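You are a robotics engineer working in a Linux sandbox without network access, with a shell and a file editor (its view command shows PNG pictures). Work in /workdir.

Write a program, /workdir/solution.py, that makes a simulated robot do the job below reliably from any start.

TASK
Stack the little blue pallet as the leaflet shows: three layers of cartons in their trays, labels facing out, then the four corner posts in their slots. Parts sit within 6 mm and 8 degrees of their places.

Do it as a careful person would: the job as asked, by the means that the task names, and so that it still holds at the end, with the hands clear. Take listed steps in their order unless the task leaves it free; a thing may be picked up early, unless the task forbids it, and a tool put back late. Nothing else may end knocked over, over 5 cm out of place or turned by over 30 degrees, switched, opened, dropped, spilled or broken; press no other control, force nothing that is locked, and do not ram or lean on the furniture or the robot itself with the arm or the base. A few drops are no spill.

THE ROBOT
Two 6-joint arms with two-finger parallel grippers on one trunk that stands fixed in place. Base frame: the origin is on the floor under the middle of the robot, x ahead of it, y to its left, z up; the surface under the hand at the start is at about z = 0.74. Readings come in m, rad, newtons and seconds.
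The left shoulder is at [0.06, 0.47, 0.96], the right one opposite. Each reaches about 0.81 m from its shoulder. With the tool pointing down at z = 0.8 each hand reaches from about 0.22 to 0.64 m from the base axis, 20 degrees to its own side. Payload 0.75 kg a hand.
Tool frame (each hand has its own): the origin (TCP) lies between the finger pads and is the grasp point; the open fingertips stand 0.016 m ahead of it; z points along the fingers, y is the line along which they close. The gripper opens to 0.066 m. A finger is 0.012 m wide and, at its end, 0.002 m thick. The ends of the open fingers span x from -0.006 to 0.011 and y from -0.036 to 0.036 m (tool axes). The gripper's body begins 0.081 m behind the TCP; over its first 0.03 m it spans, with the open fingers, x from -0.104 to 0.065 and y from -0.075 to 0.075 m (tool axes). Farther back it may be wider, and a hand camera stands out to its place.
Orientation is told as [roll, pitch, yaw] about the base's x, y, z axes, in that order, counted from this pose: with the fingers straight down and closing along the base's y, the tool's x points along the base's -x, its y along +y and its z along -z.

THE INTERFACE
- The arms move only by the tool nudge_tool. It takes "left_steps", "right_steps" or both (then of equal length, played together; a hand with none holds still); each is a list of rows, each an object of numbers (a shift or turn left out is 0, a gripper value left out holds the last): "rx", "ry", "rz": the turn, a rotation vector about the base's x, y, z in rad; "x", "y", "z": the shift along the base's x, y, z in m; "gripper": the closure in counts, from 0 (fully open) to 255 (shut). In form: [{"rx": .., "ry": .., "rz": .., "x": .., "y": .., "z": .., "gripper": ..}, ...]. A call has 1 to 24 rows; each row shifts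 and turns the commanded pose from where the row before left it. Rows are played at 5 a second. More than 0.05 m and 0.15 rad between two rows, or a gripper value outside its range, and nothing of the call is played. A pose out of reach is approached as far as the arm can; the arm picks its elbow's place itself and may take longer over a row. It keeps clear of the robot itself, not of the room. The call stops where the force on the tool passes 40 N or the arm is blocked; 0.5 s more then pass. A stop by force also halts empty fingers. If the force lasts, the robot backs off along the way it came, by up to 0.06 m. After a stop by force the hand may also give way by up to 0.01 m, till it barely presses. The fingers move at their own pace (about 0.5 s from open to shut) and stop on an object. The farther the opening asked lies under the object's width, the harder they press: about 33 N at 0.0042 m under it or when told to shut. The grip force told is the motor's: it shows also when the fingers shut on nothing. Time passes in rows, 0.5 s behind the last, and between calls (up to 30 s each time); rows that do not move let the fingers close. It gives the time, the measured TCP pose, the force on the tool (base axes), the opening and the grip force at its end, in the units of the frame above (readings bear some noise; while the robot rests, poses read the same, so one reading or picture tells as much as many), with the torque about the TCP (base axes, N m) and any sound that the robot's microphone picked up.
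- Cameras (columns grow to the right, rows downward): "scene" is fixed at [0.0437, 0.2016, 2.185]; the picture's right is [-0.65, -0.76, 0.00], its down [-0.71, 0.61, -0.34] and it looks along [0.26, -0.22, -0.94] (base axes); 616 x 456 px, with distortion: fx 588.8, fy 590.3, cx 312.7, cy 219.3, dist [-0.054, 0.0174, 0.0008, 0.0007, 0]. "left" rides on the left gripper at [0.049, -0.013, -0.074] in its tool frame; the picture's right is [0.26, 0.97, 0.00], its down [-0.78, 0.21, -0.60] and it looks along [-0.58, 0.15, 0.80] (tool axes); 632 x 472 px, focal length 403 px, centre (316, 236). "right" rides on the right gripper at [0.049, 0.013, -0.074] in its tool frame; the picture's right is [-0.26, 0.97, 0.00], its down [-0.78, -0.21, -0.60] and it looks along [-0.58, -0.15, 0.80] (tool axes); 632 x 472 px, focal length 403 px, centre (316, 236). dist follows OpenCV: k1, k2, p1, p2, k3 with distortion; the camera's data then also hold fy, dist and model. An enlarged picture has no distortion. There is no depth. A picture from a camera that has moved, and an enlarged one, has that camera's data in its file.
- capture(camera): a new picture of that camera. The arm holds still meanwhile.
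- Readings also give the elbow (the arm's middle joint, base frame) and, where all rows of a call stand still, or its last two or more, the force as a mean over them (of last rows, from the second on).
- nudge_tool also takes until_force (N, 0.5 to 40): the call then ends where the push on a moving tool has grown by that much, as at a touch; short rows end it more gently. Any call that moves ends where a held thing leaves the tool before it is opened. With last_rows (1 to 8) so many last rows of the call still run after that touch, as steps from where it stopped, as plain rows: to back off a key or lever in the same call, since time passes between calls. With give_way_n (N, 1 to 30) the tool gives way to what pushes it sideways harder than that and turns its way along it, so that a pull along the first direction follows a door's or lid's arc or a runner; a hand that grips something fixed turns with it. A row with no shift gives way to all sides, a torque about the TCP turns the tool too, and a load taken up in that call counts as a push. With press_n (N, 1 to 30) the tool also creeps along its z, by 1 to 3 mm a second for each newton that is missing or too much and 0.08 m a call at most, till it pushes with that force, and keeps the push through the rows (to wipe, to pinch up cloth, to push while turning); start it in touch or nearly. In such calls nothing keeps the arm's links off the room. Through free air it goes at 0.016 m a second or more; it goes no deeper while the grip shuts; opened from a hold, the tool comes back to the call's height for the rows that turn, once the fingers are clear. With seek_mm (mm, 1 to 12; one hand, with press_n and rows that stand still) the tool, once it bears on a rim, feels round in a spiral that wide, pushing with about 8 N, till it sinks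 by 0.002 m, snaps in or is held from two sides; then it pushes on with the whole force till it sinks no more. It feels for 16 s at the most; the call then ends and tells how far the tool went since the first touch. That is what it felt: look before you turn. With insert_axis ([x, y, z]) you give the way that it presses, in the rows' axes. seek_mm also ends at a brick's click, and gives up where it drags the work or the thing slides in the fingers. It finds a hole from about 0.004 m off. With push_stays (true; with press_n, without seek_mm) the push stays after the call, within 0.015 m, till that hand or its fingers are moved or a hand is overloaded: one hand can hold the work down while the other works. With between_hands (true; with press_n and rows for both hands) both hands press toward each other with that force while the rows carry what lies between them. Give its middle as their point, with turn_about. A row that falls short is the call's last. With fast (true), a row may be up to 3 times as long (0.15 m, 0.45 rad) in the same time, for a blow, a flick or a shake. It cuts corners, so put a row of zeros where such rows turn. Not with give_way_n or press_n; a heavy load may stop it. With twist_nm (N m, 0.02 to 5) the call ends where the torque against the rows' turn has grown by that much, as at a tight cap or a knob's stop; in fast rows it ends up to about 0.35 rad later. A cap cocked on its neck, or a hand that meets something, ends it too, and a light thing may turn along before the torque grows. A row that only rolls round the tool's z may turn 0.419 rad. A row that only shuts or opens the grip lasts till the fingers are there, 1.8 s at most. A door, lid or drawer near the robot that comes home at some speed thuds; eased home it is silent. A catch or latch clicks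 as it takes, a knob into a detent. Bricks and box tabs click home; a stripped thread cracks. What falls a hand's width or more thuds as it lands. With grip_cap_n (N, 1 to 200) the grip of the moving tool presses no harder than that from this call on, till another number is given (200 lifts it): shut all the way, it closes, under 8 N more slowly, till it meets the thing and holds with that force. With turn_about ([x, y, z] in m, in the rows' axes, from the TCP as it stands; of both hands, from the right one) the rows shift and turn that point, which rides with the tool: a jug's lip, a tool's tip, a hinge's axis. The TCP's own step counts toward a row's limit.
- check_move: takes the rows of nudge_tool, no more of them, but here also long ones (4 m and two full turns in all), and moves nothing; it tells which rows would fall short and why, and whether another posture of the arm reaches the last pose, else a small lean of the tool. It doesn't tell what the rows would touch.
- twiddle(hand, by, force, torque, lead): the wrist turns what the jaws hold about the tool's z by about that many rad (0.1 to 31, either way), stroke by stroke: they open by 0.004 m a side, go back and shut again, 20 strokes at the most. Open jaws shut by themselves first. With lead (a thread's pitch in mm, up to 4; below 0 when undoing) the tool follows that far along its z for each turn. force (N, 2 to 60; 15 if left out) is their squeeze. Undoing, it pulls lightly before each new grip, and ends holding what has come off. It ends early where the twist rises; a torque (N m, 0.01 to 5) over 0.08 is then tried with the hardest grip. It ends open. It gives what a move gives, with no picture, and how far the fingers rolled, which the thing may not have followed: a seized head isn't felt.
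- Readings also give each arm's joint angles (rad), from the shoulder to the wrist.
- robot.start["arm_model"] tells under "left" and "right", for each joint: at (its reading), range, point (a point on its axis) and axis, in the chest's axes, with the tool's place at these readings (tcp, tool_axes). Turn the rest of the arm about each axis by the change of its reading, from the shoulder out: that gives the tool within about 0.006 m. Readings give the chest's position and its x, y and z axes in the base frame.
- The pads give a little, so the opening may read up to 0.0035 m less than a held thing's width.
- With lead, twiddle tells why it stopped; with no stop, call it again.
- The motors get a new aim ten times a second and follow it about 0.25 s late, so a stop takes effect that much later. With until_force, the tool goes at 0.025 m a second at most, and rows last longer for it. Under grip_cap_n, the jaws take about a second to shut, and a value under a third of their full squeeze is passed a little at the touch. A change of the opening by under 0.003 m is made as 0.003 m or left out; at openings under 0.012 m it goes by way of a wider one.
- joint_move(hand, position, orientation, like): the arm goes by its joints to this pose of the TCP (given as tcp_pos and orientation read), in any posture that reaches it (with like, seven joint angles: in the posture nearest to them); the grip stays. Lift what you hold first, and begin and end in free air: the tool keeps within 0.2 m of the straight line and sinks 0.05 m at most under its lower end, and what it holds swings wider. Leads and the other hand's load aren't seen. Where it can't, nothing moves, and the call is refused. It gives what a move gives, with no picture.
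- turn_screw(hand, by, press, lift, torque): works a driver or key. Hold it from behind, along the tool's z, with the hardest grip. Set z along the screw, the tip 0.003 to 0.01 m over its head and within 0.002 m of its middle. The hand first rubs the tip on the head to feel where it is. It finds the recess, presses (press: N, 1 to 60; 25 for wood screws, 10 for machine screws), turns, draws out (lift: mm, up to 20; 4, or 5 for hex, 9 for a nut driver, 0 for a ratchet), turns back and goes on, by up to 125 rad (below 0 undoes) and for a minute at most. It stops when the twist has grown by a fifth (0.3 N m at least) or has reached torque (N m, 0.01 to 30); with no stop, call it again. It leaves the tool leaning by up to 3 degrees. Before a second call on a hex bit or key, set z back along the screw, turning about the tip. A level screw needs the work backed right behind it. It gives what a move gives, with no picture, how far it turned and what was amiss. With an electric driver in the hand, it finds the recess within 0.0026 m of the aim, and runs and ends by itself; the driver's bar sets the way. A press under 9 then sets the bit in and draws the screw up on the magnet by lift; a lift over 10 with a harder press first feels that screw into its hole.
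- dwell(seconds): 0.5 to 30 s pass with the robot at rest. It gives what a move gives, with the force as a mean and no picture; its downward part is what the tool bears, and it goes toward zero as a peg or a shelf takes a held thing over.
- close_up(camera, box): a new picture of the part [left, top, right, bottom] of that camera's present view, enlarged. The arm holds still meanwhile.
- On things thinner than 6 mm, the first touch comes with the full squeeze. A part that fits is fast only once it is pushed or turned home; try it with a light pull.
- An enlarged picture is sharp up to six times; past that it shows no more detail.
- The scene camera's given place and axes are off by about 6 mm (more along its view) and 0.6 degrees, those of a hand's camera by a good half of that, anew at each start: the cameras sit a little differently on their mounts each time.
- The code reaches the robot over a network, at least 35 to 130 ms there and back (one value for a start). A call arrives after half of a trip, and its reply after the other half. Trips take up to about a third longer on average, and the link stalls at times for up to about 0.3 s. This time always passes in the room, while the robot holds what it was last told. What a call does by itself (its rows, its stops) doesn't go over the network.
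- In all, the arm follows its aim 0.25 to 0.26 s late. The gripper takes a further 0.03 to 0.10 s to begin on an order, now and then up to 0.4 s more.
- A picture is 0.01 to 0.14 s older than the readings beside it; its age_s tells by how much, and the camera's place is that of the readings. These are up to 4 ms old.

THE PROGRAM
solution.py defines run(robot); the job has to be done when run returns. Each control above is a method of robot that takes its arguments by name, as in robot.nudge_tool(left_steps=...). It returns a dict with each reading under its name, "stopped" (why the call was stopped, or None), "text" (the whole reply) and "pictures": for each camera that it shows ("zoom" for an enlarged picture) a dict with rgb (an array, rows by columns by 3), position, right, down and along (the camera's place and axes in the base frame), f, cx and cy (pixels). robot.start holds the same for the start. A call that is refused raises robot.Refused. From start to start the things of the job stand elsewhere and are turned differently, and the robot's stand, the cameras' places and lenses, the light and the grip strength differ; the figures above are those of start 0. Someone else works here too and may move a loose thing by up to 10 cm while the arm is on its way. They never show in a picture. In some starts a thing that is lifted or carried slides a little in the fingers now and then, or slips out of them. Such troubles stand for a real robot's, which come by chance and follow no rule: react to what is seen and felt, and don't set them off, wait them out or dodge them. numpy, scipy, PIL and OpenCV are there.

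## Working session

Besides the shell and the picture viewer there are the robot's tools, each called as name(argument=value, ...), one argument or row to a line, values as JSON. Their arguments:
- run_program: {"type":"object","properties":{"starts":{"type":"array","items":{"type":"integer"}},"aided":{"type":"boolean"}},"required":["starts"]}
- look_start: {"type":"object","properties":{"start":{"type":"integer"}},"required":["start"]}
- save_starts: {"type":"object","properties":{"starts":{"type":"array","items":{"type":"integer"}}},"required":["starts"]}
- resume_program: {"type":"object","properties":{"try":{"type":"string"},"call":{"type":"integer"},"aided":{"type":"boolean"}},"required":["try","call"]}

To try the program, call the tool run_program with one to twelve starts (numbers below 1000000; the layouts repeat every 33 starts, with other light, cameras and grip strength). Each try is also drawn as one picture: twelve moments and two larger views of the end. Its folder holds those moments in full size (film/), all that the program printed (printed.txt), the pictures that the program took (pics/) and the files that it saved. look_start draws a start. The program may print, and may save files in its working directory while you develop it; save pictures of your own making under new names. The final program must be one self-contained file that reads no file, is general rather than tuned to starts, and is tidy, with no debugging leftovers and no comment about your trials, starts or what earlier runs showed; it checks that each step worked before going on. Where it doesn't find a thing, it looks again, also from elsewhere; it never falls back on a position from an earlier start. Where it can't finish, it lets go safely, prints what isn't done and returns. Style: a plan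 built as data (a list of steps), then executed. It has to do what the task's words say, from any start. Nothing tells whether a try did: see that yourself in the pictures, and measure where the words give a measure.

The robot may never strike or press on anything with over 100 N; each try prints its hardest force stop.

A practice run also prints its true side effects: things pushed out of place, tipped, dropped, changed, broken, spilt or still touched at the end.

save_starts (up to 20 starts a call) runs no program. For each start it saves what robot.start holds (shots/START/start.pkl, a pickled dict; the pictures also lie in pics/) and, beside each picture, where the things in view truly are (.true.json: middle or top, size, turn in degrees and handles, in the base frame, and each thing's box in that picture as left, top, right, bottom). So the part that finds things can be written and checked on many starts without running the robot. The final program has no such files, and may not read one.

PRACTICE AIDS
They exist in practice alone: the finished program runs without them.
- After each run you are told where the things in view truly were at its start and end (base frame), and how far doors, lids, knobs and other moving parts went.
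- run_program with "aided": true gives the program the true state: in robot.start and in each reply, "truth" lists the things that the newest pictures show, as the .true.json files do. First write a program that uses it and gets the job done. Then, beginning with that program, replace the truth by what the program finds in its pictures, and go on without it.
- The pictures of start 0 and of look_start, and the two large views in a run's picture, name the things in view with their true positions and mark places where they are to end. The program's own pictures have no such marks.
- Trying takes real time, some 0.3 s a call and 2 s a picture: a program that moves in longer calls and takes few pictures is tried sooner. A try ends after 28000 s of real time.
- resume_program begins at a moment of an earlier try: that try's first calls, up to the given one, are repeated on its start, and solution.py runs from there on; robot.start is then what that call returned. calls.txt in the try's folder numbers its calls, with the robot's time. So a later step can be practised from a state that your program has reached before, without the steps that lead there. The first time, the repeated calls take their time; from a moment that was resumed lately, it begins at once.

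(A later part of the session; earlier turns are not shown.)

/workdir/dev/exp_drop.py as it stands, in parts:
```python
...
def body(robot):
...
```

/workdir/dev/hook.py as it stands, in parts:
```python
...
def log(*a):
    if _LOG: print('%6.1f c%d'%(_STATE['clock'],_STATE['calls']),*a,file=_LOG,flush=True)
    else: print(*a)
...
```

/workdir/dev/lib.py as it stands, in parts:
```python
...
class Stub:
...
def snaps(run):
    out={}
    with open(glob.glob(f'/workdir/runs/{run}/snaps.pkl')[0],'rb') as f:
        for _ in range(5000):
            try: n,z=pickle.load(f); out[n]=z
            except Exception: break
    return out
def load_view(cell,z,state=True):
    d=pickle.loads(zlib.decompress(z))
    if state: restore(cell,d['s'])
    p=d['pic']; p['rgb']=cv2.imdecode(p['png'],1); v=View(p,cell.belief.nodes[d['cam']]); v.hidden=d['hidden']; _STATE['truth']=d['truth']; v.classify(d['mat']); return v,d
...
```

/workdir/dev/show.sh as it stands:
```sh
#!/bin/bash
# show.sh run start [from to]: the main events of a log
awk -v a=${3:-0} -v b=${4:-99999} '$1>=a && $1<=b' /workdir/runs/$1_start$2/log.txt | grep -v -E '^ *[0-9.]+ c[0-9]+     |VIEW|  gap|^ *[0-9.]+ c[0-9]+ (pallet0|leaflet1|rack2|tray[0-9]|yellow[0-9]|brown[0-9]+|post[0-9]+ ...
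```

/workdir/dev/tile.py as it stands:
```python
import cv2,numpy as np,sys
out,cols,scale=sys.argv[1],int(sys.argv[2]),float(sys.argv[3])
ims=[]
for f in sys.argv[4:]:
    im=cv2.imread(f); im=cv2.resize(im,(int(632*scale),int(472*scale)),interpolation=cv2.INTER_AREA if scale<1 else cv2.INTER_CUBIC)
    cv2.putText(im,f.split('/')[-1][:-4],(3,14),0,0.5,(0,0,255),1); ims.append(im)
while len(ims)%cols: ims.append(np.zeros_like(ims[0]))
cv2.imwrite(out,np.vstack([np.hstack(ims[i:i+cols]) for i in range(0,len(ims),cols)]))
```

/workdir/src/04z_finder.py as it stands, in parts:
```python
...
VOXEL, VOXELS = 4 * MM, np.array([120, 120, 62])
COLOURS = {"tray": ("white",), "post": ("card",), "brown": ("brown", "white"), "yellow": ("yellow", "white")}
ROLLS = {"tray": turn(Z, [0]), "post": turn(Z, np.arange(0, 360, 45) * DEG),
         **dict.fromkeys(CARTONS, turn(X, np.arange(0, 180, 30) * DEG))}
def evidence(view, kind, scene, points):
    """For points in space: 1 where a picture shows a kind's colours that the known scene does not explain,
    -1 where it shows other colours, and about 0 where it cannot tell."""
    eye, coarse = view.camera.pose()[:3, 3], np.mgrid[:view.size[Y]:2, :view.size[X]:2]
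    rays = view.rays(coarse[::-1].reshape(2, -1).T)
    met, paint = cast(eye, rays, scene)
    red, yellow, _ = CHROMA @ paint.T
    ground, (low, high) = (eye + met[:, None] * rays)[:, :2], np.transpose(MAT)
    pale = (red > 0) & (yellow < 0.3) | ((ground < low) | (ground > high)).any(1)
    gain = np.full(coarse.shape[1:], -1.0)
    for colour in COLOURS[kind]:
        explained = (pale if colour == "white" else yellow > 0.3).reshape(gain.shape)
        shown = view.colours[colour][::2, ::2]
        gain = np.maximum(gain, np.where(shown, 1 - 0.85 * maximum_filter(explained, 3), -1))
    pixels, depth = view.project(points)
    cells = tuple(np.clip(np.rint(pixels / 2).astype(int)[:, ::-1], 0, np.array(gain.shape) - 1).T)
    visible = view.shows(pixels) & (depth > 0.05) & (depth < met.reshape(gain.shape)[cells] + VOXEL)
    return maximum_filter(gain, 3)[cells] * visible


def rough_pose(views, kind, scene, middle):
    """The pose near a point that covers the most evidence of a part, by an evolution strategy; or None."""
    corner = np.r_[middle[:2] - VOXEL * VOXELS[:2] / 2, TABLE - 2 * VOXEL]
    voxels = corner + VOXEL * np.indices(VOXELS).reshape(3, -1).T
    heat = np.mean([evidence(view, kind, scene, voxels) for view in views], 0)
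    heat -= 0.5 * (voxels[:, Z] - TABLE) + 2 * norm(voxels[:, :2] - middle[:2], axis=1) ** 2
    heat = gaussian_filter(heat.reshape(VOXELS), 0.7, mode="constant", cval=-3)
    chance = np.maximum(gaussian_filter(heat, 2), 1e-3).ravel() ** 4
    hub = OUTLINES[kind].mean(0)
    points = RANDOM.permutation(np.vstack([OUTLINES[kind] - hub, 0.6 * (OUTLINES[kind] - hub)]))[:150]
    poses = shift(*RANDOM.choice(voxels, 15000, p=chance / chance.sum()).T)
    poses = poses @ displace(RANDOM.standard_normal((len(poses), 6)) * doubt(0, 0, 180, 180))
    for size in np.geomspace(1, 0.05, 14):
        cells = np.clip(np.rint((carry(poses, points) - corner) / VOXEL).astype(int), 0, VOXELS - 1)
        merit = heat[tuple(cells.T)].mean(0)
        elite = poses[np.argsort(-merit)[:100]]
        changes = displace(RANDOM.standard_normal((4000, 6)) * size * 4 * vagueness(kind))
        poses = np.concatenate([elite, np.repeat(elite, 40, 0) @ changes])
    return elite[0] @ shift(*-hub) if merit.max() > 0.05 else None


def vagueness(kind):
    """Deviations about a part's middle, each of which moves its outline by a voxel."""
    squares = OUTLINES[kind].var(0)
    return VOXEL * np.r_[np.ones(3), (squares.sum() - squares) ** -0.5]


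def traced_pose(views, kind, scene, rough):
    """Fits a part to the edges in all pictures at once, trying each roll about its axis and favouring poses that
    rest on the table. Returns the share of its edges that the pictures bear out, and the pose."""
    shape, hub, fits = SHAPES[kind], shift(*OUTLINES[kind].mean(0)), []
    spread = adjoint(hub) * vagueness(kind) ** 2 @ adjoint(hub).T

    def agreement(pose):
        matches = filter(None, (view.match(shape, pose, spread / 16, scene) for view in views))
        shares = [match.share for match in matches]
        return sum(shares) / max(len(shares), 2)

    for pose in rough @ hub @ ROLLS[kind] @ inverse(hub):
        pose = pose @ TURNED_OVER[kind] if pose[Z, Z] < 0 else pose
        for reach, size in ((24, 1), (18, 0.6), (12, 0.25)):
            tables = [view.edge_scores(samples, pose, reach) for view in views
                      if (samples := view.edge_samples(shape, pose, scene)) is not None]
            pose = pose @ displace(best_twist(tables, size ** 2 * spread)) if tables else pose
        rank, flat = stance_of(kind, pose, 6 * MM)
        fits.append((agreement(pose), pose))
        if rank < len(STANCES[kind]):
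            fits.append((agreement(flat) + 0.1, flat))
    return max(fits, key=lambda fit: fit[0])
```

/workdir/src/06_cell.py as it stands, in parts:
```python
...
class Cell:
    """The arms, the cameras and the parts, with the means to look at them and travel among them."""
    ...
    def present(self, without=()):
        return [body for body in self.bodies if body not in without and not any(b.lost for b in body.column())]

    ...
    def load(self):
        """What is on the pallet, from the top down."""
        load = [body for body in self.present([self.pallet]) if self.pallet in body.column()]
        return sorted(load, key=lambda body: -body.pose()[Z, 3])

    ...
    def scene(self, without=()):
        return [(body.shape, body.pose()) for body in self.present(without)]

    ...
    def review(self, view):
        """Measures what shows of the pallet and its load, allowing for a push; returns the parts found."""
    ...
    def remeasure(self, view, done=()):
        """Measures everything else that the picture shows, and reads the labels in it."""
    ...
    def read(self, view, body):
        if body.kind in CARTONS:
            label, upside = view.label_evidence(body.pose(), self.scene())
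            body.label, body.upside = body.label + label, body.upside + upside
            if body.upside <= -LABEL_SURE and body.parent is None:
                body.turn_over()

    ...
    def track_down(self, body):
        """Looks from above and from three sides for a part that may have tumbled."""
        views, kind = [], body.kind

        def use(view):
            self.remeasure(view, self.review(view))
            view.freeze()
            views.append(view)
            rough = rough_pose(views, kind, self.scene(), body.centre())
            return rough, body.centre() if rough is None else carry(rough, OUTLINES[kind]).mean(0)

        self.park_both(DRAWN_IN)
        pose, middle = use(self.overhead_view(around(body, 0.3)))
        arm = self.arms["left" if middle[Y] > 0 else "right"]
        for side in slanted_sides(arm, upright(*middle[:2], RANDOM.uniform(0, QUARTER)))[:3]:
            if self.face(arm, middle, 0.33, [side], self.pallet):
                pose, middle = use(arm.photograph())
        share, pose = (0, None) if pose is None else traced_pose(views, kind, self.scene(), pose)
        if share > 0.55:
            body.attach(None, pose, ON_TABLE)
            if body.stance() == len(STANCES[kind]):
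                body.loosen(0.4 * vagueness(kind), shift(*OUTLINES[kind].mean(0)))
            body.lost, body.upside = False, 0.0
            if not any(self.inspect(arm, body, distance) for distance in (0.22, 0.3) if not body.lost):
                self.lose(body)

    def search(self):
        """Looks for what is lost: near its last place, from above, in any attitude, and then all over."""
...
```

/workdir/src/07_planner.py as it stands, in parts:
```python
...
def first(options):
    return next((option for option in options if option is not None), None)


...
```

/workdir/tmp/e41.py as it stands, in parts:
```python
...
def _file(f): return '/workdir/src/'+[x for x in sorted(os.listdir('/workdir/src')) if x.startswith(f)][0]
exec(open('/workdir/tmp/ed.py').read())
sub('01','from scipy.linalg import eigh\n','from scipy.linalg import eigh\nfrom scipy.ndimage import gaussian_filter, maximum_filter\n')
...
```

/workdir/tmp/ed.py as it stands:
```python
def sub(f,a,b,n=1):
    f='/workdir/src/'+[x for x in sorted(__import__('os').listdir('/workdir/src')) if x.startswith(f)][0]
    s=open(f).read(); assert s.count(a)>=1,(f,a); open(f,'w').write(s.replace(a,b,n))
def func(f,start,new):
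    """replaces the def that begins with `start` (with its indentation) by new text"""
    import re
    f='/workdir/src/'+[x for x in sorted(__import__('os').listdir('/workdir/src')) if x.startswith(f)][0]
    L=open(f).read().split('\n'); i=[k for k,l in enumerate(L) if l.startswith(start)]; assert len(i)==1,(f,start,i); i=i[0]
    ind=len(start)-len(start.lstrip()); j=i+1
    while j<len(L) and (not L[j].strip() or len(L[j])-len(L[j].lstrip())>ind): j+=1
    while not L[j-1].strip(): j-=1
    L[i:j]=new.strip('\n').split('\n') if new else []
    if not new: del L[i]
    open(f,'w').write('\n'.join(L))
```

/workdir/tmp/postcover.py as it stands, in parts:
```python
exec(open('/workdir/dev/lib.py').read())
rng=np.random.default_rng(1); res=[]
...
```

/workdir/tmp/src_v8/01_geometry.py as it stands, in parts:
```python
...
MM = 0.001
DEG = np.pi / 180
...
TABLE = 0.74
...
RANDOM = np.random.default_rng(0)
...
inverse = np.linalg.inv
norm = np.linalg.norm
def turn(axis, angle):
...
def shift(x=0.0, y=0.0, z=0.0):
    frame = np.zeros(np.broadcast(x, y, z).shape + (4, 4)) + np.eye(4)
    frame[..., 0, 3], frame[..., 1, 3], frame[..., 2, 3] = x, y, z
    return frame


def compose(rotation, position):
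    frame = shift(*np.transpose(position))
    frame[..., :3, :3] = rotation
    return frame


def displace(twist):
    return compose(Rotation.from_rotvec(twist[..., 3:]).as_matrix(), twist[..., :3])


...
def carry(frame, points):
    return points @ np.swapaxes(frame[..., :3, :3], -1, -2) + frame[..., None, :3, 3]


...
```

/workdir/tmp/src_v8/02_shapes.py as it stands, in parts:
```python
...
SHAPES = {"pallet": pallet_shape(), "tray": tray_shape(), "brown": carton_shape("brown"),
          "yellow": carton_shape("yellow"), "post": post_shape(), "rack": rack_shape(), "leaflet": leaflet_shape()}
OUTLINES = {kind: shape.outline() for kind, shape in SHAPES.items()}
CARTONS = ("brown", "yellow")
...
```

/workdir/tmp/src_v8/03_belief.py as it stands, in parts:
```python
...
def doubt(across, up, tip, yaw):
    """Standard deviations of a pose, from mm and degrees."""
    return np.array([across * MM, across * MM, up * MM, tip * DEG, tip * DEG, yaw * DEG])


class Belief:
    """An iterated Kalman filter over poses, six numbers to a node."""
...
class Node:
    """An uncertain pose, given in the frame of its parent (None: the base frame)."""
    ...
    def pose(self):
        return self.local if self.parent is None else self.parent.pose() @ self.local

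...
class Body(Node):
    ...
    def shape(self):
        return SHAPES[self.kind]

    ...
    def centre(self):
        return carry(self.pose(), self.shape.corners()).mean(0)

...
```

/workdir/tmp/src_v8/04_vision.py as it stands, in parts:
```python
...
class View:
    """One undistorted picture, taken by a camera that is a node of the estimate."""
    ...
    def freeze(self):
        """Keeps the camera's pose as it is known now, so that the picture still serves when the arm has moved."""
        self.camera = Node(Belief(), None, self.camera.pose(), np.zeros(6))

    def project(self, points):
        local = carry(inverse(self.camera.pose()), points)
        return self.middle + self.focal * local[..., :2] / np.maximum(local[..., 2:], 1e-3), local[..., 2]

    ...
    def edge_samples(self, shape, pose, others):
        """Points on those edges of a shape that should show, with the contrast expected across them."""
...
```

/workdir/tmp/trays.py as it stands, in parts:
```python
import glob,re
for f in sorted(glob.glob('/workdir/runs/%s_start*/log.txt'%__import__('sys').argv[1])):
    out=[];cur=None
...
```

View /workdir/tmp/a.png

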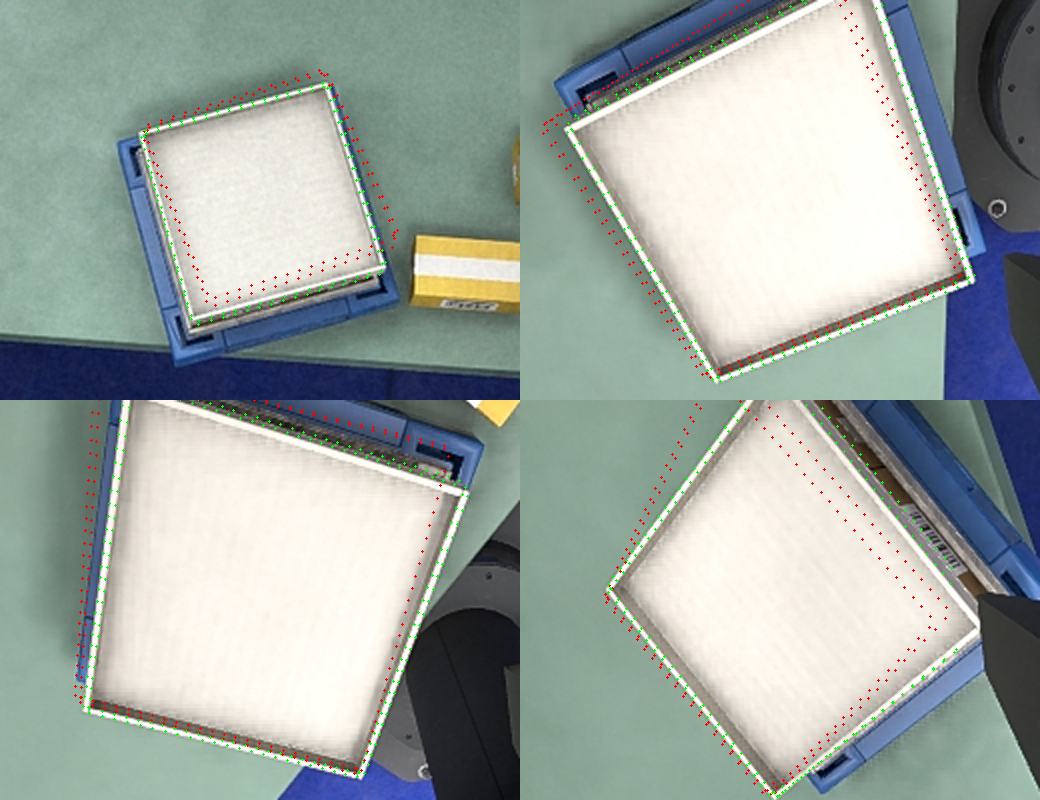

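```bash
cd /workdir && cat > tmp/mkcases.py <<'E'
exec(open('/workdir/dev/lib.py').read())
import re
cases=[]
for d in sorted(glob.glob('/workdir/runs/02[89]_start*')+glob.glob('/workdir/runs/03*_start*')):
    run=d.split('/')[-1]; L=open(d+'/log.txt').read().splitlines(); S=None; prev=''
    for i,l in enumerate(L):
        m=re.search(r' TRACK ([a-z]+)(\d+)',l)
        if m and any(' LOSE '+m[1]+m[2] in x for x in L[max(0,i-3):i]):
            vs=[]
            for x in L[i:]:
                if ' VIEW ' in x: vs.append(int(x.split()[3]))
                if 'traced' in x or 'TRACKED' in x: break
            S=S or snaps(run); cell=Cell(Stub(int(run.split('start')[1]))); _STATE['cell']=cell; b=cell.bodies[int(m[2])]; views=[]
            for n in vs:
                v,dd=load_view(cell,S[n]); cell.remeasure(v,cell.review(v)); v.freeze(); v.tints=None; views.append(v)
            sc=[(o.kind,o.pose()) for o in cell.present()]
            tr=[t for t in dd['truth'] or [] if b.kind.replace('brown','carton').replace('yellow','carton') in t['name']]
            known=[o.centre() for o in cell.present()]
            tr=[t for t in tr if min(norm(k-t['centre']) for k in known)>.015]
            tr=min(tr,key=lambda t:norm(b.centre()-t['centre']),default=None)
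            cases.append(dict(run=run,t=l.split()[0],kind=b.kind,last=b.pose(),views=[dict(rgb=v.rgb,f=v.focal,cx=v.middle[0]+.5,cy=v.middle[1]+.5,pose=v.camera.pose(),hidden=v.hidden,colours={k:np.packbits(x) for k,x in v.colours.items()}) for v in views],scene=sc,truth=tr))
            print(run,l.split()[0],b.kind,len(vs),tr and (tr['centre'],tr['tilt']),flush=True)
for c in cases:
    for v in c['views']: v['rgb']=cv2.imencode('.png',v['rgb'])[1]
pickle.dump(cases,open('/workdir/tmp/cases.pkl','wb'))
E
timeout 560 python tmp/mkcases.py | wc -l; ls -la tmp/cases.pkl
```

```text
59
-rw-r--r-- 1 agent agent 218521075 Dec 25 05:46 tmp/cases.pkl
```

```bash
cd /workdir && cat > tmp/evalfind.py <<'E'
exec(open('/workdir/dev/lib.py').read())
C=pickle.load(open('/workdir/tmp/cases.pkl','rb')); part=int(sys.argv[1]); reps=int(sys.argv[2]); only=eval(sys.argv[3]) if len(sys.argv)>3 else range(len(C))
def mk(c):
    out=[]
    for d in c['views']:
        rgb=cv2.imdecode(d['rgb'],1); v=View(dict(d,rgb=rgb),Node(Belief(),None,d['pose'],np.zeros(6))); v.hidden=d['hidden']
        v.colours={k:np.unpackbits(x)[:rgb.shape[0]*rgb.shape[1]].reshape(rgb.shape[:2])>0 for k,x in d['colours'].items()}; out.append(v)
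    return out
if __name__=='__main__' and part>=0:
  for i in list(only)[part::2]:
    c=C[i]; views=mk(c); sc=[(SHAPES[k],p) for k,p in c['scene']]; kind=c['kind']; out=[]; bad=False
    for _ in range(reps):
        e=lambda p: -1 if c['truth'] is None else 999 if p is None else norm(carry(p,OUTLINES[kind]).mean(0)-c['truth']['centre'])/MM
        r1=rough_pose(views[:1],kind,sc,c['last']); r=rough_pose(views,kind,sc,c['last'])
        sh,p=(0,None) if r is None else traced_pose(views,kind,sc,r)
        out.append('%3.0f %3.0f %3.0f sh%.2f'%(e(r1),e(r),e(p),sh)); bad|=sh<.6 or e(p)>14
    print(i,c['run'][-4:],c['t'],kind,c['truth'] and c['truth']['tilt'],'|'.join(out),'BAD'*int(bad),flush=True)
E
python - <<'E'
exec(open('/workdir/tmp/ed.py').read())
sub('04z','def rough_pose(views, kind, scene, middle):','def rough_pose(views, kind, scene, last):')
sub('04z','    corner = np.r_[middle[:2]','    middle = carry(last, OUTLINES[kind]).mean(0)\n    corner = np.r_[middle[:2]')
sub('06','rough_pose(views, kind, self.scene(), body.centre())','rough_pose(views, kind, self.scene(), body.pose())')
E
(timeout 570 python tmp/evalfind.py 0 2 > tmp/e0.txt & timeout 570 python tmp/evalfind.py 1 2 > tmp/e1.txt; wait); cat tmp/e0.txt tmp/e1.txt | sort -n | grep BAD; cat tmp/e0.txt tmp/e1.txt | wc -l
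```

```text
6 2106 446.5 tray 23  52  53  52 sh0.43| 52  51  53 sh0.43 BAD
12 2115 267.1 brown 0  28  47  56 sh0.40| 28  45  55 sh0.39 BAD
18 2202 148.3 brown 171  51  36  37 sh0.40| 40  36  35 sh0.39 BAD
32 2210 305.8 brown 0  16  85  84 sh0.13| 16  85  84 sh0.13 BAD
33 2211 364.9 brown 90 867 922 918 sh0.39|865 924 909 sh0.58 BAD
36 2211 1025.8 yellow 67  21  13   9 sh0.25| 22  17  24 sh0.28 BAD
40 2214 1253.9 brown 90 805 820 815 sh0.08|803 820 816 sh0.03 BAD
50 2223 596.3 tray 0  68  63  64 sh0.15| 70  14   4 sh0.86 BAD
54 2229 697.8 yellow 0  18  87  77 sh0.17| 21  86  76 sh0.17 BAD
55 2229 759.2 yellow 0  15  33  26 sh0.52| 14  34  24 sh0.53 BAD
57 2229 1502.7 post None  -1  -1  -1 sh0.30| -1  -1  -1 sh0.27 BAD
59
```

```bash
cd /workdir && cat > tmp/showcase.py <<'E'
import sys; args=sys.argv[1:]; sys.argv=['x','-1','1']; exec(open('/workdir/tmp/evalfind.py').read()); rows=[]
for i in eval(args[0]):
    c=C[i]; views=mk(c); sc=[(SHAPES[k],p) for k,p in c['scene']]; kind=c['kind']
    r=rough_pose(views,kind,sc,c['last']); sh,p=(0,None) if r is None else traced_pose(views,kind,sc,r); ims=[]
    for v in views:
        m=np.array(c['truth']['centre']) if c['truth'] and c['truth']['centre'][2]>.7 else carry(c['last'],OUTLINES[kind]).mean(0)
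        x,y=np.clip(v.project(m[None])[0][0],[170,115],v.size-[170,115]).astype(int); im=v.rgb[:,:,::-1].copy()
        for q,col in ((r,(0,0,255)),(p,(0,255,0))):
            s=None if q is None else v.edge_samples(SHAPES[kind],q,sc)
            for u in [] if s is None else v.project(carry(q,s.points))[0]: cv2.circle(im,tuple(np.round(u).astype(int).tolist()),1,col,-1)
        cv2.circle(im,tuple(np.round(v.project(m[None])[0][0]).astype(int).tolist()),4,(255,0,255),1)
        ims.append(im[y-115:y+115,x-170:x+170])
    ims+=[0*ims[0]]*(4-len(ims)); row=np.hstack(ims); cv2.putText(row,'%d sh %.2f'%(i,sh),(3,14),0,.5,(0,0,255),1); rows.append(row)
cv2.imwrite('/workdir/tmp/a.png',np.vstack(rows))
E
python tmp/showcase.py "(18,32,36,54,55,57)"
```

```text
(no output)
```

View /workdir/tmp/a.png

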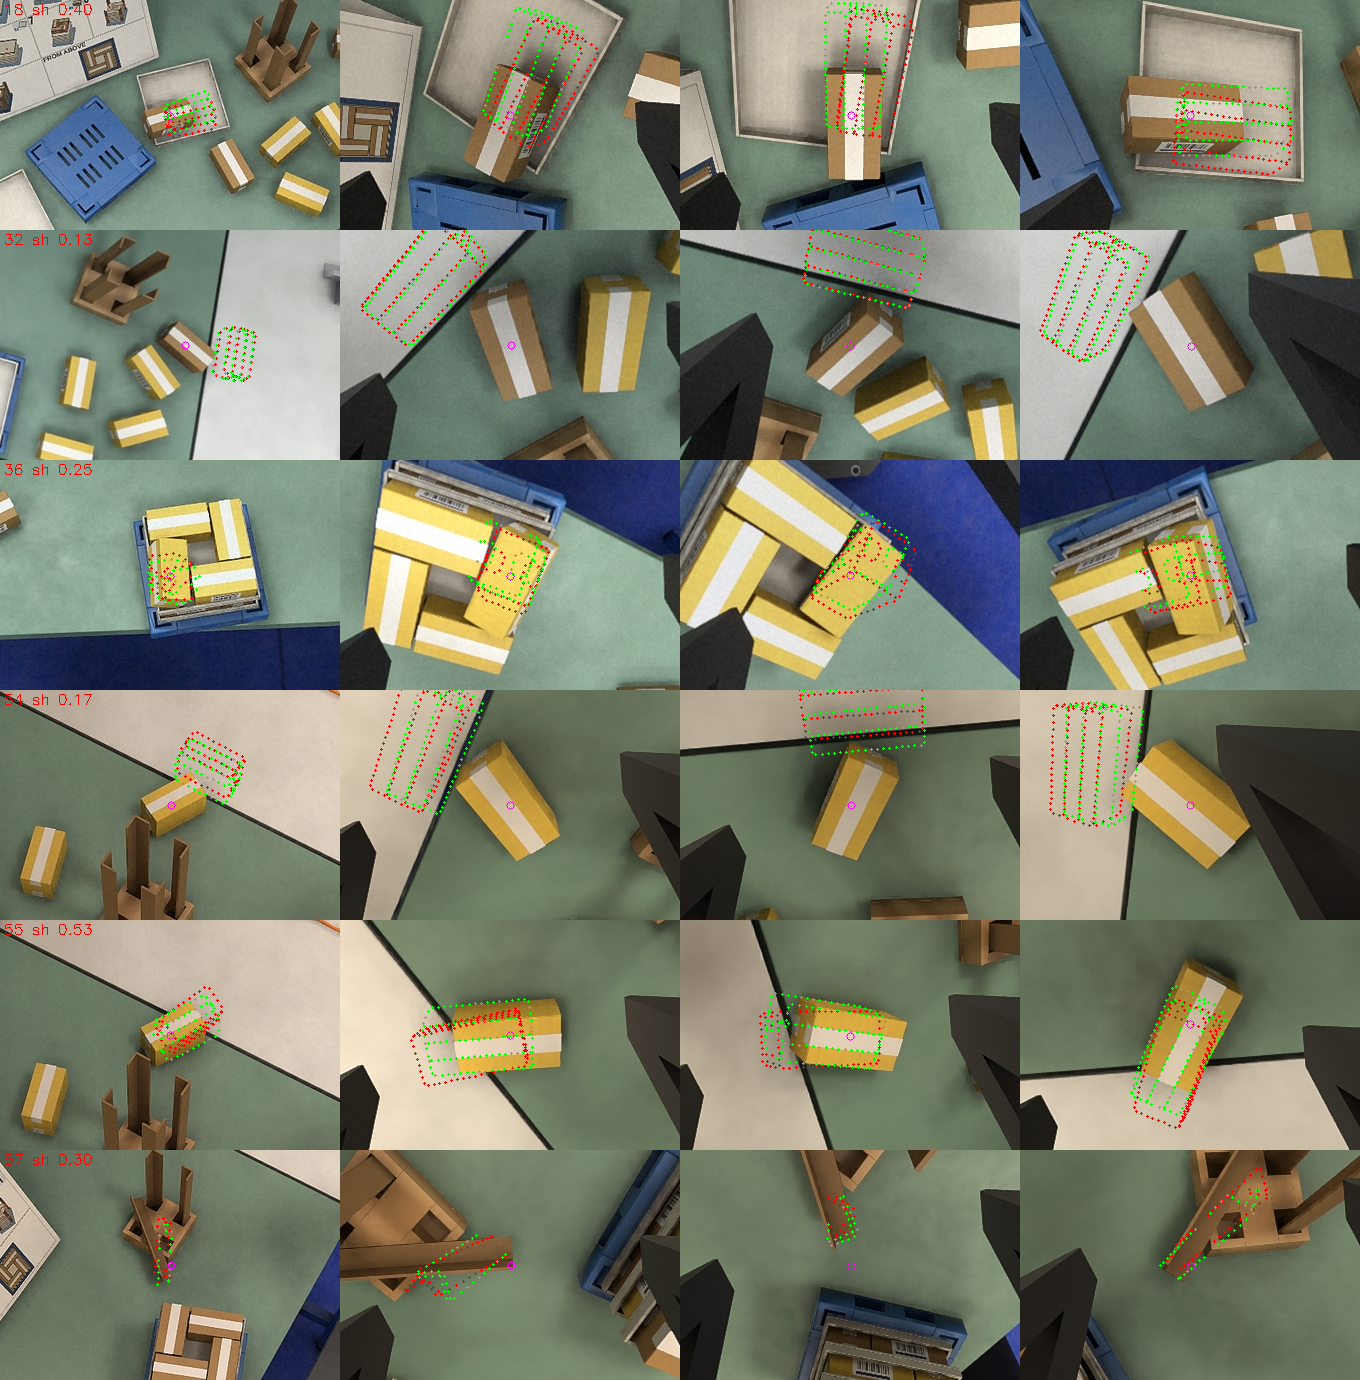

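```bash
cd /workdir && python - <<'E'
exec(open('/workdir/tmp/ed.py').read())
sub('04z','''COLOURS = {"tray": ("white",), "post": ("card",), "brown": ("brown", "white"), "yellow": ("yellow", "white")}''',
'''COLOURS = {"tray": {"white": 1}, "post": {"card": 1}, **{colour: {colour: 1, "white": 0.25} for colour in CARTONS}}''')
sub('04z','''    for colour in COLOURS[kind]:''','''    for colour, weight in COLOURS[kind].items():''')
sub('04z','''np.where(shown, 1 - 0.85 * maximum_filter(explained, 3), -1))''','''np.where(shown, weight * (1 - 0.85 * maximum_filter(explained, 3)), -1))''')
func('04z','def rough_pose(','''def rough_poses(views, kind, scene, last):
    """The poses near a part's last one that cover the most evidence of it, by an evolution strategy:
    one for a part that has tumbled and one for a part that has not, the better one first."""
    hub = OUTLINES[kind].mean(0)
    middle = carry(last, hub[None])[0, :2]
    corner = np.r_[middle - VOXEL * VOXELS[:2] / 2, TABLE - 2 * VOXEL]
    voxels = corner + VOXEL * np.indices(VOXELS).reshape(3, -1).T
    heat = np.mean([evidence(view, kind, scene, voxels) for view in views], 0)
    heat -= 0.5 * (voxels[:, Z] - TABLE) + 2 * norm(voxels[:, :2] - middle, axis=1) ** 2
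    heat = gaussian_filter(heat.reshape(VOXELS), 0.7, mode="constant", cval=-3)
    chance = np.maximum(gaussian_filter(heat, 2), 1e-3).ravel() ** 4
    points = RANDOM.permutation(np.vstack([OUTLINES[kind] - hub, 0.6 * (OUTLINES[kind] - hub)]))[:150]
    found = []
    for places, scatter, freedom in ((RANDOM.choice(voxels, 15000, p=chance / chance.sum()), doubt(0, 0, 180, 180), 1),
                                     (RANDOM.uniform(0, 0.17, (15000, 1)) * [0, 0, 1] + np.r_[middle, TABLE],
                                      doubt(25, 0, 4, 8), [0.5, 0.5, 0.5, 0.1, 0.1, 0.2])):
        poses = compose(last[:3, :3], places) @ displace(RANDOM.standard_normal((len(places), 6)) * scatter)
        for size in np.geomspace(1, 0.05, 14):
            cells = np.clip(np.rint((carry(poses, points) - corner) / VOXEL).astype(int), 0, VOXELS - 1)
            merit = heat[tuple(cells.T)].mean(0)
            elite = poses[np.argsort(-merit)[:100]]
            changes = displace(RANDOM.standard_normal((4000, 6)) * size * 4 * vagueness(kind) * freedom)
            poses = np.concatenate([elite, np.repeat(elite, 40, 0) @ changes])
        found.append((merit.max(), elite[0] @ shift(*-hub)))
    return [pose for merit, pose in sorted(found, key=lambda pair: -pair[0]) if merit > 0.02]
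''')
sub('04z','''def traced_pose(views, kind, scene, rough):''','''def traced_pose(views, kind, scene, roughs):''')
sub('04z','''    shape, hub, fits = SHAPES[kind], shift(*OUTLINES[kind].mean(0)), []''','''    shape, hub, fits = SHAPES[kind], shift(*OUTLINES[kind].mean(0)), [(0, None)]''')
sub('04z','''    for pose in rough @ hub @ ROLLS[kind] @ inverse(hub):''','''    for pose in (rough @ hub @ roll @ inverse(hub) for rough in roughs for roll in ROLLS[kind]):''')
sub('04z','''ROLLS = {"tray": turn(Z, [0]),''','''ROLLS = {"tray": turn(Z, np.array([0, -8, 8]) * DEG),''')
sub('06','''            rough = rough_pose(views, kind, self.scene(), body.pose())
            return rough, body.centre() if rough is None else carry(rough, OUTLINES[kind]).mean(0)
''','''            found = rough_poses(views, kind, self.scene(), body.pose())
            return found, carry(found[0], OUTLINES[kind]).mean(0) if found else body.centre()
''')
sub('06','pose, middle = use(self.overhead','roughs, middle = use(self.overhead')
sub('06','pose, middle = use(arm.photo','roughs, middle = use(arm.photo')
sub('06','share, pose = (0, None) if pose is None else traced_pose(views, kind, self.scene(), pose)','share, pose = traced_pose(views, kind, self.scene(), roughs)')
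p='/workdir/tmp/evalfind.py'; s=open(p).read()
s=s.replace("r1=rough_pose(views[:1],kind,sc,c['last']); r=rough_pose(views,kind,sc,c['last'])","r1=(rough_poses(views[:1],kind,sc,c['last'])+[None])[0]; R=rough_poses(views,kind,sc,c['last']); r=(R+[None])[0]").replace("(0,None) if r is None else traced_pose(views,kind,sc,r)","traced_pose(views,kind,sc,R)"); open(p,'w').write(s)
p='/workdir/tmp/showcase.py'; s=open(p).read()
s=s.replace("r=rough_pose(views,kind,sc,c['last']); sh,p=(0,None) if r is None else traced_pose(views,kind,sc,r)","R=rough_poses(views,kind,sc,c['last']); r=(R+[None])[0]; sh,p=traced_pose(views,kind,sc,R)"); open(p,'w').write(s)
E
(timeout 570 python tmp/evalfind.py 0 2 > tmp/e0.txt & timeout 570 python tmp/evalfind.py 1 2 > tmp/e1.txt; wait); cat tmp/e0.txt tmp/e1.txt | sort -n | grep -E "BAD|^(18|32|36|50|54|55) "; cat tmp/e0.txt tmp/e1.txt | wc -l
```

```text
6 2106 446.5 tray 23  52  52  41 sh0.55| 52  52  40 sh0.53 BAD
18 2202 148.3 brown 171  28  17   8 sh0.91| 26  17   8 sh0.91 
32 2210 305.8 brown 0  36   7   4 sh1.07| 35   7   3 sh1.07 
33 2211 364.9 brown 90 979 934 913 sh0.50|976 935 907 sh0.79 BAD
36 2211 1025.8 yellow 67  21  12   4 sh0.79| 22  17   4 sh0.82 
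40 2214 1253.9 brown 90 999 999 999 sh0.00|999 999 999 sh0.00 BAD
50 2223 596.3 tray 0  74  11   4 sh0.86| 71  11   4 sh0.86 
54 2229 697.8 yellow 0  34   6   3 sh1.04| 39   4   3 sh1.03 
55 2229 759.2 yellow 0  35  10   3 sh1.01| 41  12   6 sh1.01 
57 2229 1502.7 post None  -1  -1  -1 sh0.31| -1  -1  -1 sh0.31 BAD
59
```

```bash
cd /workdir && W=140 dev/show.sh 029 2205 1640 1800; echo; W=140 dev/show.sh 029 2226 1450 1600; echo;  W=140 dev/show.sh 029 2214 700 760; echo; W=140 dev/show.sh 029 2217 860 915; echo; W=140 dev/show.sh 029 2205 740 830
```

```text
1659.0 c939   released post19 [ 0.16  0.23  1.26 -0.1   0.11 -0.52]
1663.3 c941   stack tray4[-0.1 -0.2  0.1] brown16[-22.9 -42.9   0.2] brown11[ 43.8 -22.1   0. ] brown14[22.4 43.1 -0.1] brown12[-44.5  23.2 
1663.3 c941 STEP post 2
1663.3 c942 PICK right post21 [ 0.67 -0.41] tilt 12 
1677.2 c951 SETBACK the fingers do not get round the post
1685.5 c956   stack tray4[-0.1 -0.2  0.1] brown16[-22.9 -43.    0.2] brown14[22.5 43.1 -0. ] brown11[ 43.9 -22.1   0. ] brown12[-44.4  23.2 
1685.5 c957 PICK right post21 [ 0.67 -0.42] tilt 12 
1699.9 c965 LOSE post21
1699.9 c965 SETBACK the post is not where it should be
1706.5 c969   stack tray4[-0.1 -0.1  0.1] brown16[-23.  -43.1   0.1] brown12[-44.6  23.1   0.3] brown11[ 43.9 -22.1   0. ] brown14[22.6 43.2
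1706.5 c970 SEARCH ['post21']
1726.8 c984 TRACK post21
1746.2 c992   traced 0.94 4 views
1751.6 c994 TRACKED post21 st2 at [ 0.67 -0.42  0.83] up [-0.13 -0.    0.99] lab 0.0/0.0 | true small ca off 294 tilt 0
1751.6 c994 SEARCHED []
1751.6 c994 PICK right post21 [ 0.67 -0.42] tilt 12 
1766.3 c1003 SETDOWN [ 0.58 -0.5 ]
1785.0 c1013   released post21 [ 0.34 -0.65  0.04 -0.01  0.03 -0.15]
1785.0 c1014 PICK right post21 [ 0.57 -0.52] tilt 0 

1467.2 c859   released post18 [-0.22 -0.41  1.28 -0.01 -0.01 -0.02]
1473.7 c863   stack tray5[ 1.7 -0.9  0.1] brown11[25.2 43.1  0.1] brown14[-21.2 -43.9  -0. ] brown16[ 45.6 -24.4  -0.1] brown12[-41.8  22.6 
1473.7 c863 STEP post 3
1473.7 c864 PICK right post20 [ 0.69 -0.37] tilt 60 ROUGH
1487.8 c871 SETBACK the fingers do not get round the post
1502.8 c879   stack tray5[ 1.7 -1.   0. ] brown11[25.1 43.   0.1] brown12[-42.1  22.4   0. ] brown14[-21.3 -44.   -0.1] brown16[ 45.5 -24.5 
1502.8 c880 PICK right post20 [ 0.69 -0.37] tilt 60 ROUGH
1518.1 c886 SETDOWN [ 0.58 -0.43]
1537.3 c897   released post20 [ 2.57  2.49  0.5  -0.05  0.04  0.39]
1537.3 c898 PICK right post20 [ 0.57 -0.43] tilt 12 
1563.0 c909 SETBACK the post cannot be lined up with its slot
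1563.0 c909 SETDOWN [ 0.43 -0.33]
1577.7 c917   released post20 [ 0.25 -1.14  0.07  0.05 -0.02  0.08]
1584.7 c921   stack tray5[ 1.6 -1.1  0. ] brown11[25.  43.   0.1] brown14[-21.4 -43.9  -0.1] brown12[-42.1  22.4   0. ] brown16[ 45.4 -24.4 
1584.7 c922 PICK right post20 [ 0.44 -0.35] tilt 12 

 721.2 c379   released yellow6 [ 1.09  0.92  0.12  0.03  0.   -0.14]
 727.5 c383   stack tray3[0.1 1.4 0.2] yellow7[-22.2  44.9  -0. ] yellow6[ 22.5 -42.5   0.2] yellow8[-43.7 -20.1   0.4]
 727.5 c383 STEP carton 4 of layer 2
 727.5 c384 PICK right yellow9 [ 0.66 -0.34] tilt 32 ROUGH
 738.9 c389 SETDOWN [ 0.61 -0.48]
 738.9 c389 SETBACK a pose is out of the right arm's reach
 738.9 c389 SETDOWN [ 0.61 -0.48]
 756.8 c400   released yellow9 [ 3.94 -1.19 -0.01 -0.03 -0.01 12.68]

 876.3 c489   released post19 [ 0.02 -0.84  0.08 -0.07  0.04  0.03]
 876.3 c490 PICK right yellow7 [ 0.76 -0.23] tilt 41 ROUGH
 890.2 c498 SETDOWN [ 0.56 -0.58]
 890.2 c498 SETBACK a pose is out of the right arm's reach
 891.1 c499 SETDOWN [ 0.56 -0.58]
 906.3 c507   released yellow7 [-2.69 -1.92 -0.1   0.04  0.02 -1.14]

 742.4 c409   stack tray5[ 0.4  1.3 -0.1] yellow6[-21.8  44.9   0.2] yellow8[-42.8 -20.9   0.1] yellow7[ 22.  -41.5   0.2]
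 742.4 c409 STEP carton 4 of layer 2
 742.4 c410 PICK right yellow9 [ 0.57 -0.5 ] tilt 0 
 772.4 c428   released yellow9 [-0.41  1.26  0.1  -0.   -0.01  0.08]
 777.0 c430   stack tray5[0.8 1.3 0.1] yellow6[-23.1  44.6  -0.1] yellow8[-43.3 -21.    0.1] yellow7[ 21.9 -41.8   0. ] yellow9[45.2 24.8 -0
 777.0 c430 STEP tray 3
 777.0 c431 PICK left tray4 [0.6  0.41] tilt 0 
 785.5 c434 LOSE tray4
 788.1 c436 ADOPT tray4 False [0.58 0.37]
 788.1 c436 SETBACK the tray is not where it should be
 795.7 c439 ADOPT tray4 True [0.57 0.38]
 800.2 c441   stack tray5[0.8 1.3 0.1] yellow6[-23.2  44.5  -0.1] yellow8[-43.3 -21.1   0.1] yellow7[ 22.  -41.9   0. ] yellow9[45.2 24.7 -0
 800.2 c442 PICK left tray4 [0.57 0.37] tilt 0 
 822.1 c451 SETDOWN [0.36 0.02]
```

```bash
cd /workdir && awk '$1>=1663 && $1<=1700' runs/029_start2205/log.txt | grep -E "VIEW|post21|rack2|SETBACK" | cut -c1-150; sed -n '943,953p' runs/029_start2205/calls.txt; awk '$1>=1473 && $1<=1565' runs/029_start2226/log.txt | grep -E "VIEW|post20|SETBACK|pallet0" | cut -c1-150
```

```text
1663.3 c941 VIEW 269 cam right
1663.3 c942 VIEW 270 cam scene
1663.3 c942     post21    ok sh 0.94 su 0.82 L 558 chi  0.0 [-0.    0.01  0.01 -0.02  0.01  0.  ]
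1663.3 c942     rack2     ok sh 0.92 su 0.81 L 433 chi  0.0 [-0.   -0.03  0.    0.01  0.   -0.01]
1663.3 c942 PICK right post21 [ 0.67 -0.41] tilt 12 
1667.7 c944 VIEW 271 cam right
1667.7 c944     post21    NO sh 0.44 su 0.14 L 417 chi  0.9 [0.35 0.32 0.01 0.01 0.02 0.04]
1667.7 c944     post21    ok sh 0.61 su 0.41 L 509 chi  2.4 [ 4.16  2.81 -0.07 -0.36  0.23  0.82]
1667.7 c944     rack2     ok sh 1.00 su 1.00 L 202 chi  1.5 [ 0.19 -0.34  0.28 -0.02 -0.   -0.25]
1677.2 c951 SETBACK the fingers do not get round the post
1685.5 c956 VIEW 272 cam right
1685.5 c957 VIEW 273 cam scene
1685.5 c957     post21    NO sh 0.16 su 0.04 L 524 chi  0.0 [ 0.12 -0.07  0.   -0.01 -0.   -0.1 ]
1685.5 c957     rack2     ok sh 0.89 su 0.77 L 433 chi  0.0 [ 0.05 -0.01  0.02  0.   -0.   -0.01]
1685.5 c957 PICK right post21 [ 0.67 -0.42] tilt 12 
1690.0 c959 VIEW 274 cam right
1690.0 c959     post21    NO sh 0.00 su 0.00 L 239 chi  0.0 [0. 0. 0. 0. 0. 0.]
1690.0 c959     post21    NO sh 0.39 su 0.14 L 253 chi  3.0 [-7.43 -1.45 -0.03 -0.04 -0.16 -1.96]
1690.0 c959     post21    NO sh 0.17 su 0.00 L 239 chi  3.6 [ 0.58 -1.44 -0.11 -0.1  -0.09 -1.19]
1690.0 c959     rack2     ok sh 0.72 su 0.47 L 257 chi  0.8 [ 0.2  -0.08  0.17 -0.01  0.01 -0.12]
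1693.0 c961 VIEW 275 cam right
1693.0 c961     post21    NO sh 0.10 su 0.01 L 378 chi  0.4 [ 0.08 -0.13 -0.21  0.07 -0.   -0.02]
1693.0 c961     post21    NO sh 0.42 su 0.09 L 430 chi 10.9 [ 9.27 -5.67 -0.69 -0.43  0.96 -4.25]
1693.0 c961     post21    NO sh 0.11 su 0.01 L 375 chi  0.4 [ 0.04 -0.14 -0.17  0.09  0.   -0.08]
1693.0 c961     rack2     ok sh 0.98 su 0.91 L 407 chi  0.6 [-0.17 -0.03  0.05 -0.04  0.   -0.08]
1695.9 c963 VIEW 276 cam right
1695.9 c963     post21    NO sh 0.10 su 0.00 L 295 chi  0.1 [ 0.06 -0.21  0.07 -0.05 -0.05 -0.13]
1695.9 c963     post21    NO sh 0.30 su 0.07 L 351 chi 11.3 [15.24  2.17 -0.25 -0.    0.36  0.5 ]
1695.9 c963     post21    NO sh 0.10 su 0.00 L 295 chi  0.1 [ 0.12 -0.18 -0.05 -0.08 -0.03 -0.14]
1695.9 c963     rack2     ok sh 0.91 su 0.61 L 551 chi  0.6 [ 0.08 -0.21  0.01 -0.05  0.01 -0.09]
1699.9 c965 VIEW 277 cam right
1699.9 c965     post21    NO sh 0.16 su 0.15 L 385 chi  4.3 [ 0.84 -1.09 -0.31  0.07  0.04 -1.25]
1699.9 c965     post21    NO sh 0.24 su 0.24 L 386 chi  1.2 [ 4.76 -1.87  0.08  0.12  0.13 -0.17]
1699.9 c965     post21    NO sh 0.14 su 0.14 L 385 chi  4.5 [ 0.64 -0.99 -0.3   0.13 -0.01 -1.1 ]
1699.9 c965     rack2     ok sh 0.95 su 0.91 L 198 chi  0.4 [-0.03  0.18  0.16  0.   -0.02  0.02]
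1699.9 c965 LOSE post21
1699.9 c965 SETBACK the post is not where it should be
943 1667.7 s nudge_tool
944 1667.8 s capture
945 1670.1 s nudge_tool
946 1670.9 s joint_move
947 1672.5 s nudge_tool
948 1673.2 s joint_move
949 1674.8 s nudge_tool
950 1675.6 s joint_move
951 1677.2 s nudge_tool
952 1679.0 s nudge_tool
953 1679.9 s joint_move
1473.7 c863 VIEW 234 cam right
1473.7 c863     pallet0   ok sh 0.93 su 0.89 L 441 chi  1.3 [-0.46 -0.1  -0.34  0.04  0.07 -0.05]
1473.7 c864 VIEW 235 cam scene
1473.7 c864     pallet0   ok sh 0.81 su 0.68 L 485 chi  0.5 [-0.19  0.06  0.01 -0.01 -0.02  0.05]
1473.7 c864     post20    ok sh 0.76 su 0.65 L 472 chi  0.3 [ 0.05  0.05  0.01 -0.05  0.05 -0.  ]
1473.7 c864 PICK right post20 [ 0.69 -0.37] tilt 60 ROUGH
1482.0 c867 VIEW 236 cam right
1482.0 c867     post20    ok sh 0.81 su 0.32 L 375 chi  0.5 [-0.06 -0.11 -0.08  0.05  0.1   0.01]
1487.8 c871 SETBACK the fingers do not get round the post
1494.5 c875 VIEW 237 cam right
1494.5 c875     pallet0   ok sh 0.66 su 0.45 L 410 chi  1.0 [ 0.15  0.43 -0.17  0.05 -0.01 -0.  ]
1498.1 c877 VIEW 238 cam right
1498.1 c877     pallet0   ok sh 0.81 su 0.80 L 336 chi  0.1 [ 0.01 -0.07 -0.11  0.02  0.02 -0.01]
1502.8 c879 VIEW 239 cam right
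1502.8 c879     pallet0   ok sh 0.83 su 0.23 L 370 chi  1.0 [ 0.44 -0.04  0.09 -0.01 -0.02  0.06]
1502.8 c880 VIEW 240 cam scene
1502.8 c880     pallet0   ok sh 0.80 su 0.72 L 353 chi  0.2 [-0.1   0.    0.01 -0.   -0.02  0.02]
1502.8 c880     post20    ok sh 0.76 su 0.65 L 472 chi  0.3 [ 0.06  0.04  0.01 -0.05  0.05 -0.  ]
1502.8 c880 PICK right post20 [ 0.69 -0.37] tilt 60 ROUGH
1513.0 c883 VIEW 241 cam right
1513.0 c883     post20    ok sh 1.00 su 1.00 L 151 chi  0.7 [ 0.01  0.1   0.29  0.04  0.1  -0.02]
1527.0 c890 VIEW 242 cam right
1527.0 c890     post20    ok sh 1.00 su 1.00 L  64 chi  0.1 [-0.19 -0.39 -0.02 -0.08  0.05  0.24]
1537.3 c897 VIEW 243 cam right
1537.3 c897     post20    ok sh 0.97 su 0.92 L 165 chi  4.5 [ 0.16  2.5   1.16  0.03  0.01 -0.12]
1537.3 c897   released post20 [ 2.57  2.49  0.5  -0.05  0.04  0.39]
1537.3 c898 VIEW 244 cam scene
1537.3 c898     pallet0   ok sh 0.85 su 0.76 L 468 chi  0.2 [-0.09  0.02  0.01 -0.01 -0.01  0.04]
1537.3 c898     post20    ok sh 1.00 su 1.00 L 505 chi  1.1 [ 0.01 -1.66  0.09 -0.04  0.04 -0.47]
1537.3 c898 PICK right post20 [ 0.57 -0.43] tilt 12 
1545.5 c901 VIEW 245 cam right
1545.5 c901     post20    ok sh 0.93 su 0.55 L 529 chi  0.5 [-0.03 -0.25  0.02 -0.01 -0.07  0.33]
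1563.0 c909 VIEW 246 cam right
1563.0 c909     post20    ok sh 0.90 su 0.17 L 328 chi  0.3 [ 0.08 -0.78 -0.03 -0.22 -0.13 -0.09]
1563.0 c909     post20    ok sh 0.90 su 0.17 L 328 chi  0.2 [ 0.09 -0.8  -0.18 -0.21 -0.16 -0.14]
1563.0 c909     post20    ok sh 0.90 su 0.18 L 332 chi  0.2 [ 0.12 -0.84 -0.68 -0.2  -0.23 -0.2 ]
1563.0 c909     pallet0   ok sh 0.74 su 0.59 L 217 chi  1.2 [-0.47 -0.   -0.36  0.05  0.08 -0.07]
1563.0 c909 SETBACK the post cannot be lined up with its slot
```

```bash
cd /workdir && cat tmp/ov.py; python dev/tile.py tmp/a.png 2 0.7 runs/029_start2205/v271.jpg runs/029_start2205/v274.jpg
```

```text
exec(open('/workdir/dev/lib.py').read())
run=sys.argv[1]; S=snaps(run); cell=Cell(Stub(int(run.split('start')[1]))); _STATE['cell']=cell
ims=[]; bi=int(sys.argv[2]); K=6
for n in eval(sys.argv[3]):
    v,d=load_view(cell,S[n]); b=cell.bodies[bi]
    if b.in_hand():
        b.loosen(SLIDE*.15,pinch(b)); cell.measure(v,b,max_reach=130)
    cell.review(v)
    p=v.project(carry(b.pose(),np.array([[-.008,-.008,0]])))[0][0]; x,y=np.clip(p,[42,32],[590,440]).astype(int)
    im=cv2.resize(v.rgb[y-32:y+32,x-42:x+42,::-1],None,fx=K,fy=K,interpolation=cv2.INTER_CUBIC)
    for body,col in ((b,(0,255,0)),(cell.pallet,(0,0,255))):
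        E=body.shape.edges; P=(E[:,:1]+np.linspace(0,1,90)[None,:,None]*(E[:,1:]-E[:,:1])).reshape(-1,3); P=carry(body.pose(),P); P=P[v.in_sight(P,cell.scene())]
        for q in v.project(P)[0]: 
            q=(q-[x-42,y-32]+.5)*K-.5; cv2.circle(im,tuple(np.round(q).astype(int).tolist()),0,col,-1)
    cv2.putText(im,str(n),(5,20),0,.6,(0,0,255)); ims.append(im)
cv2.imwrite('/workdir/tmp/a.png',np.vstack([np.hstack(ims[k:k+3]) for k in range(0,len(ims),3)]))
```

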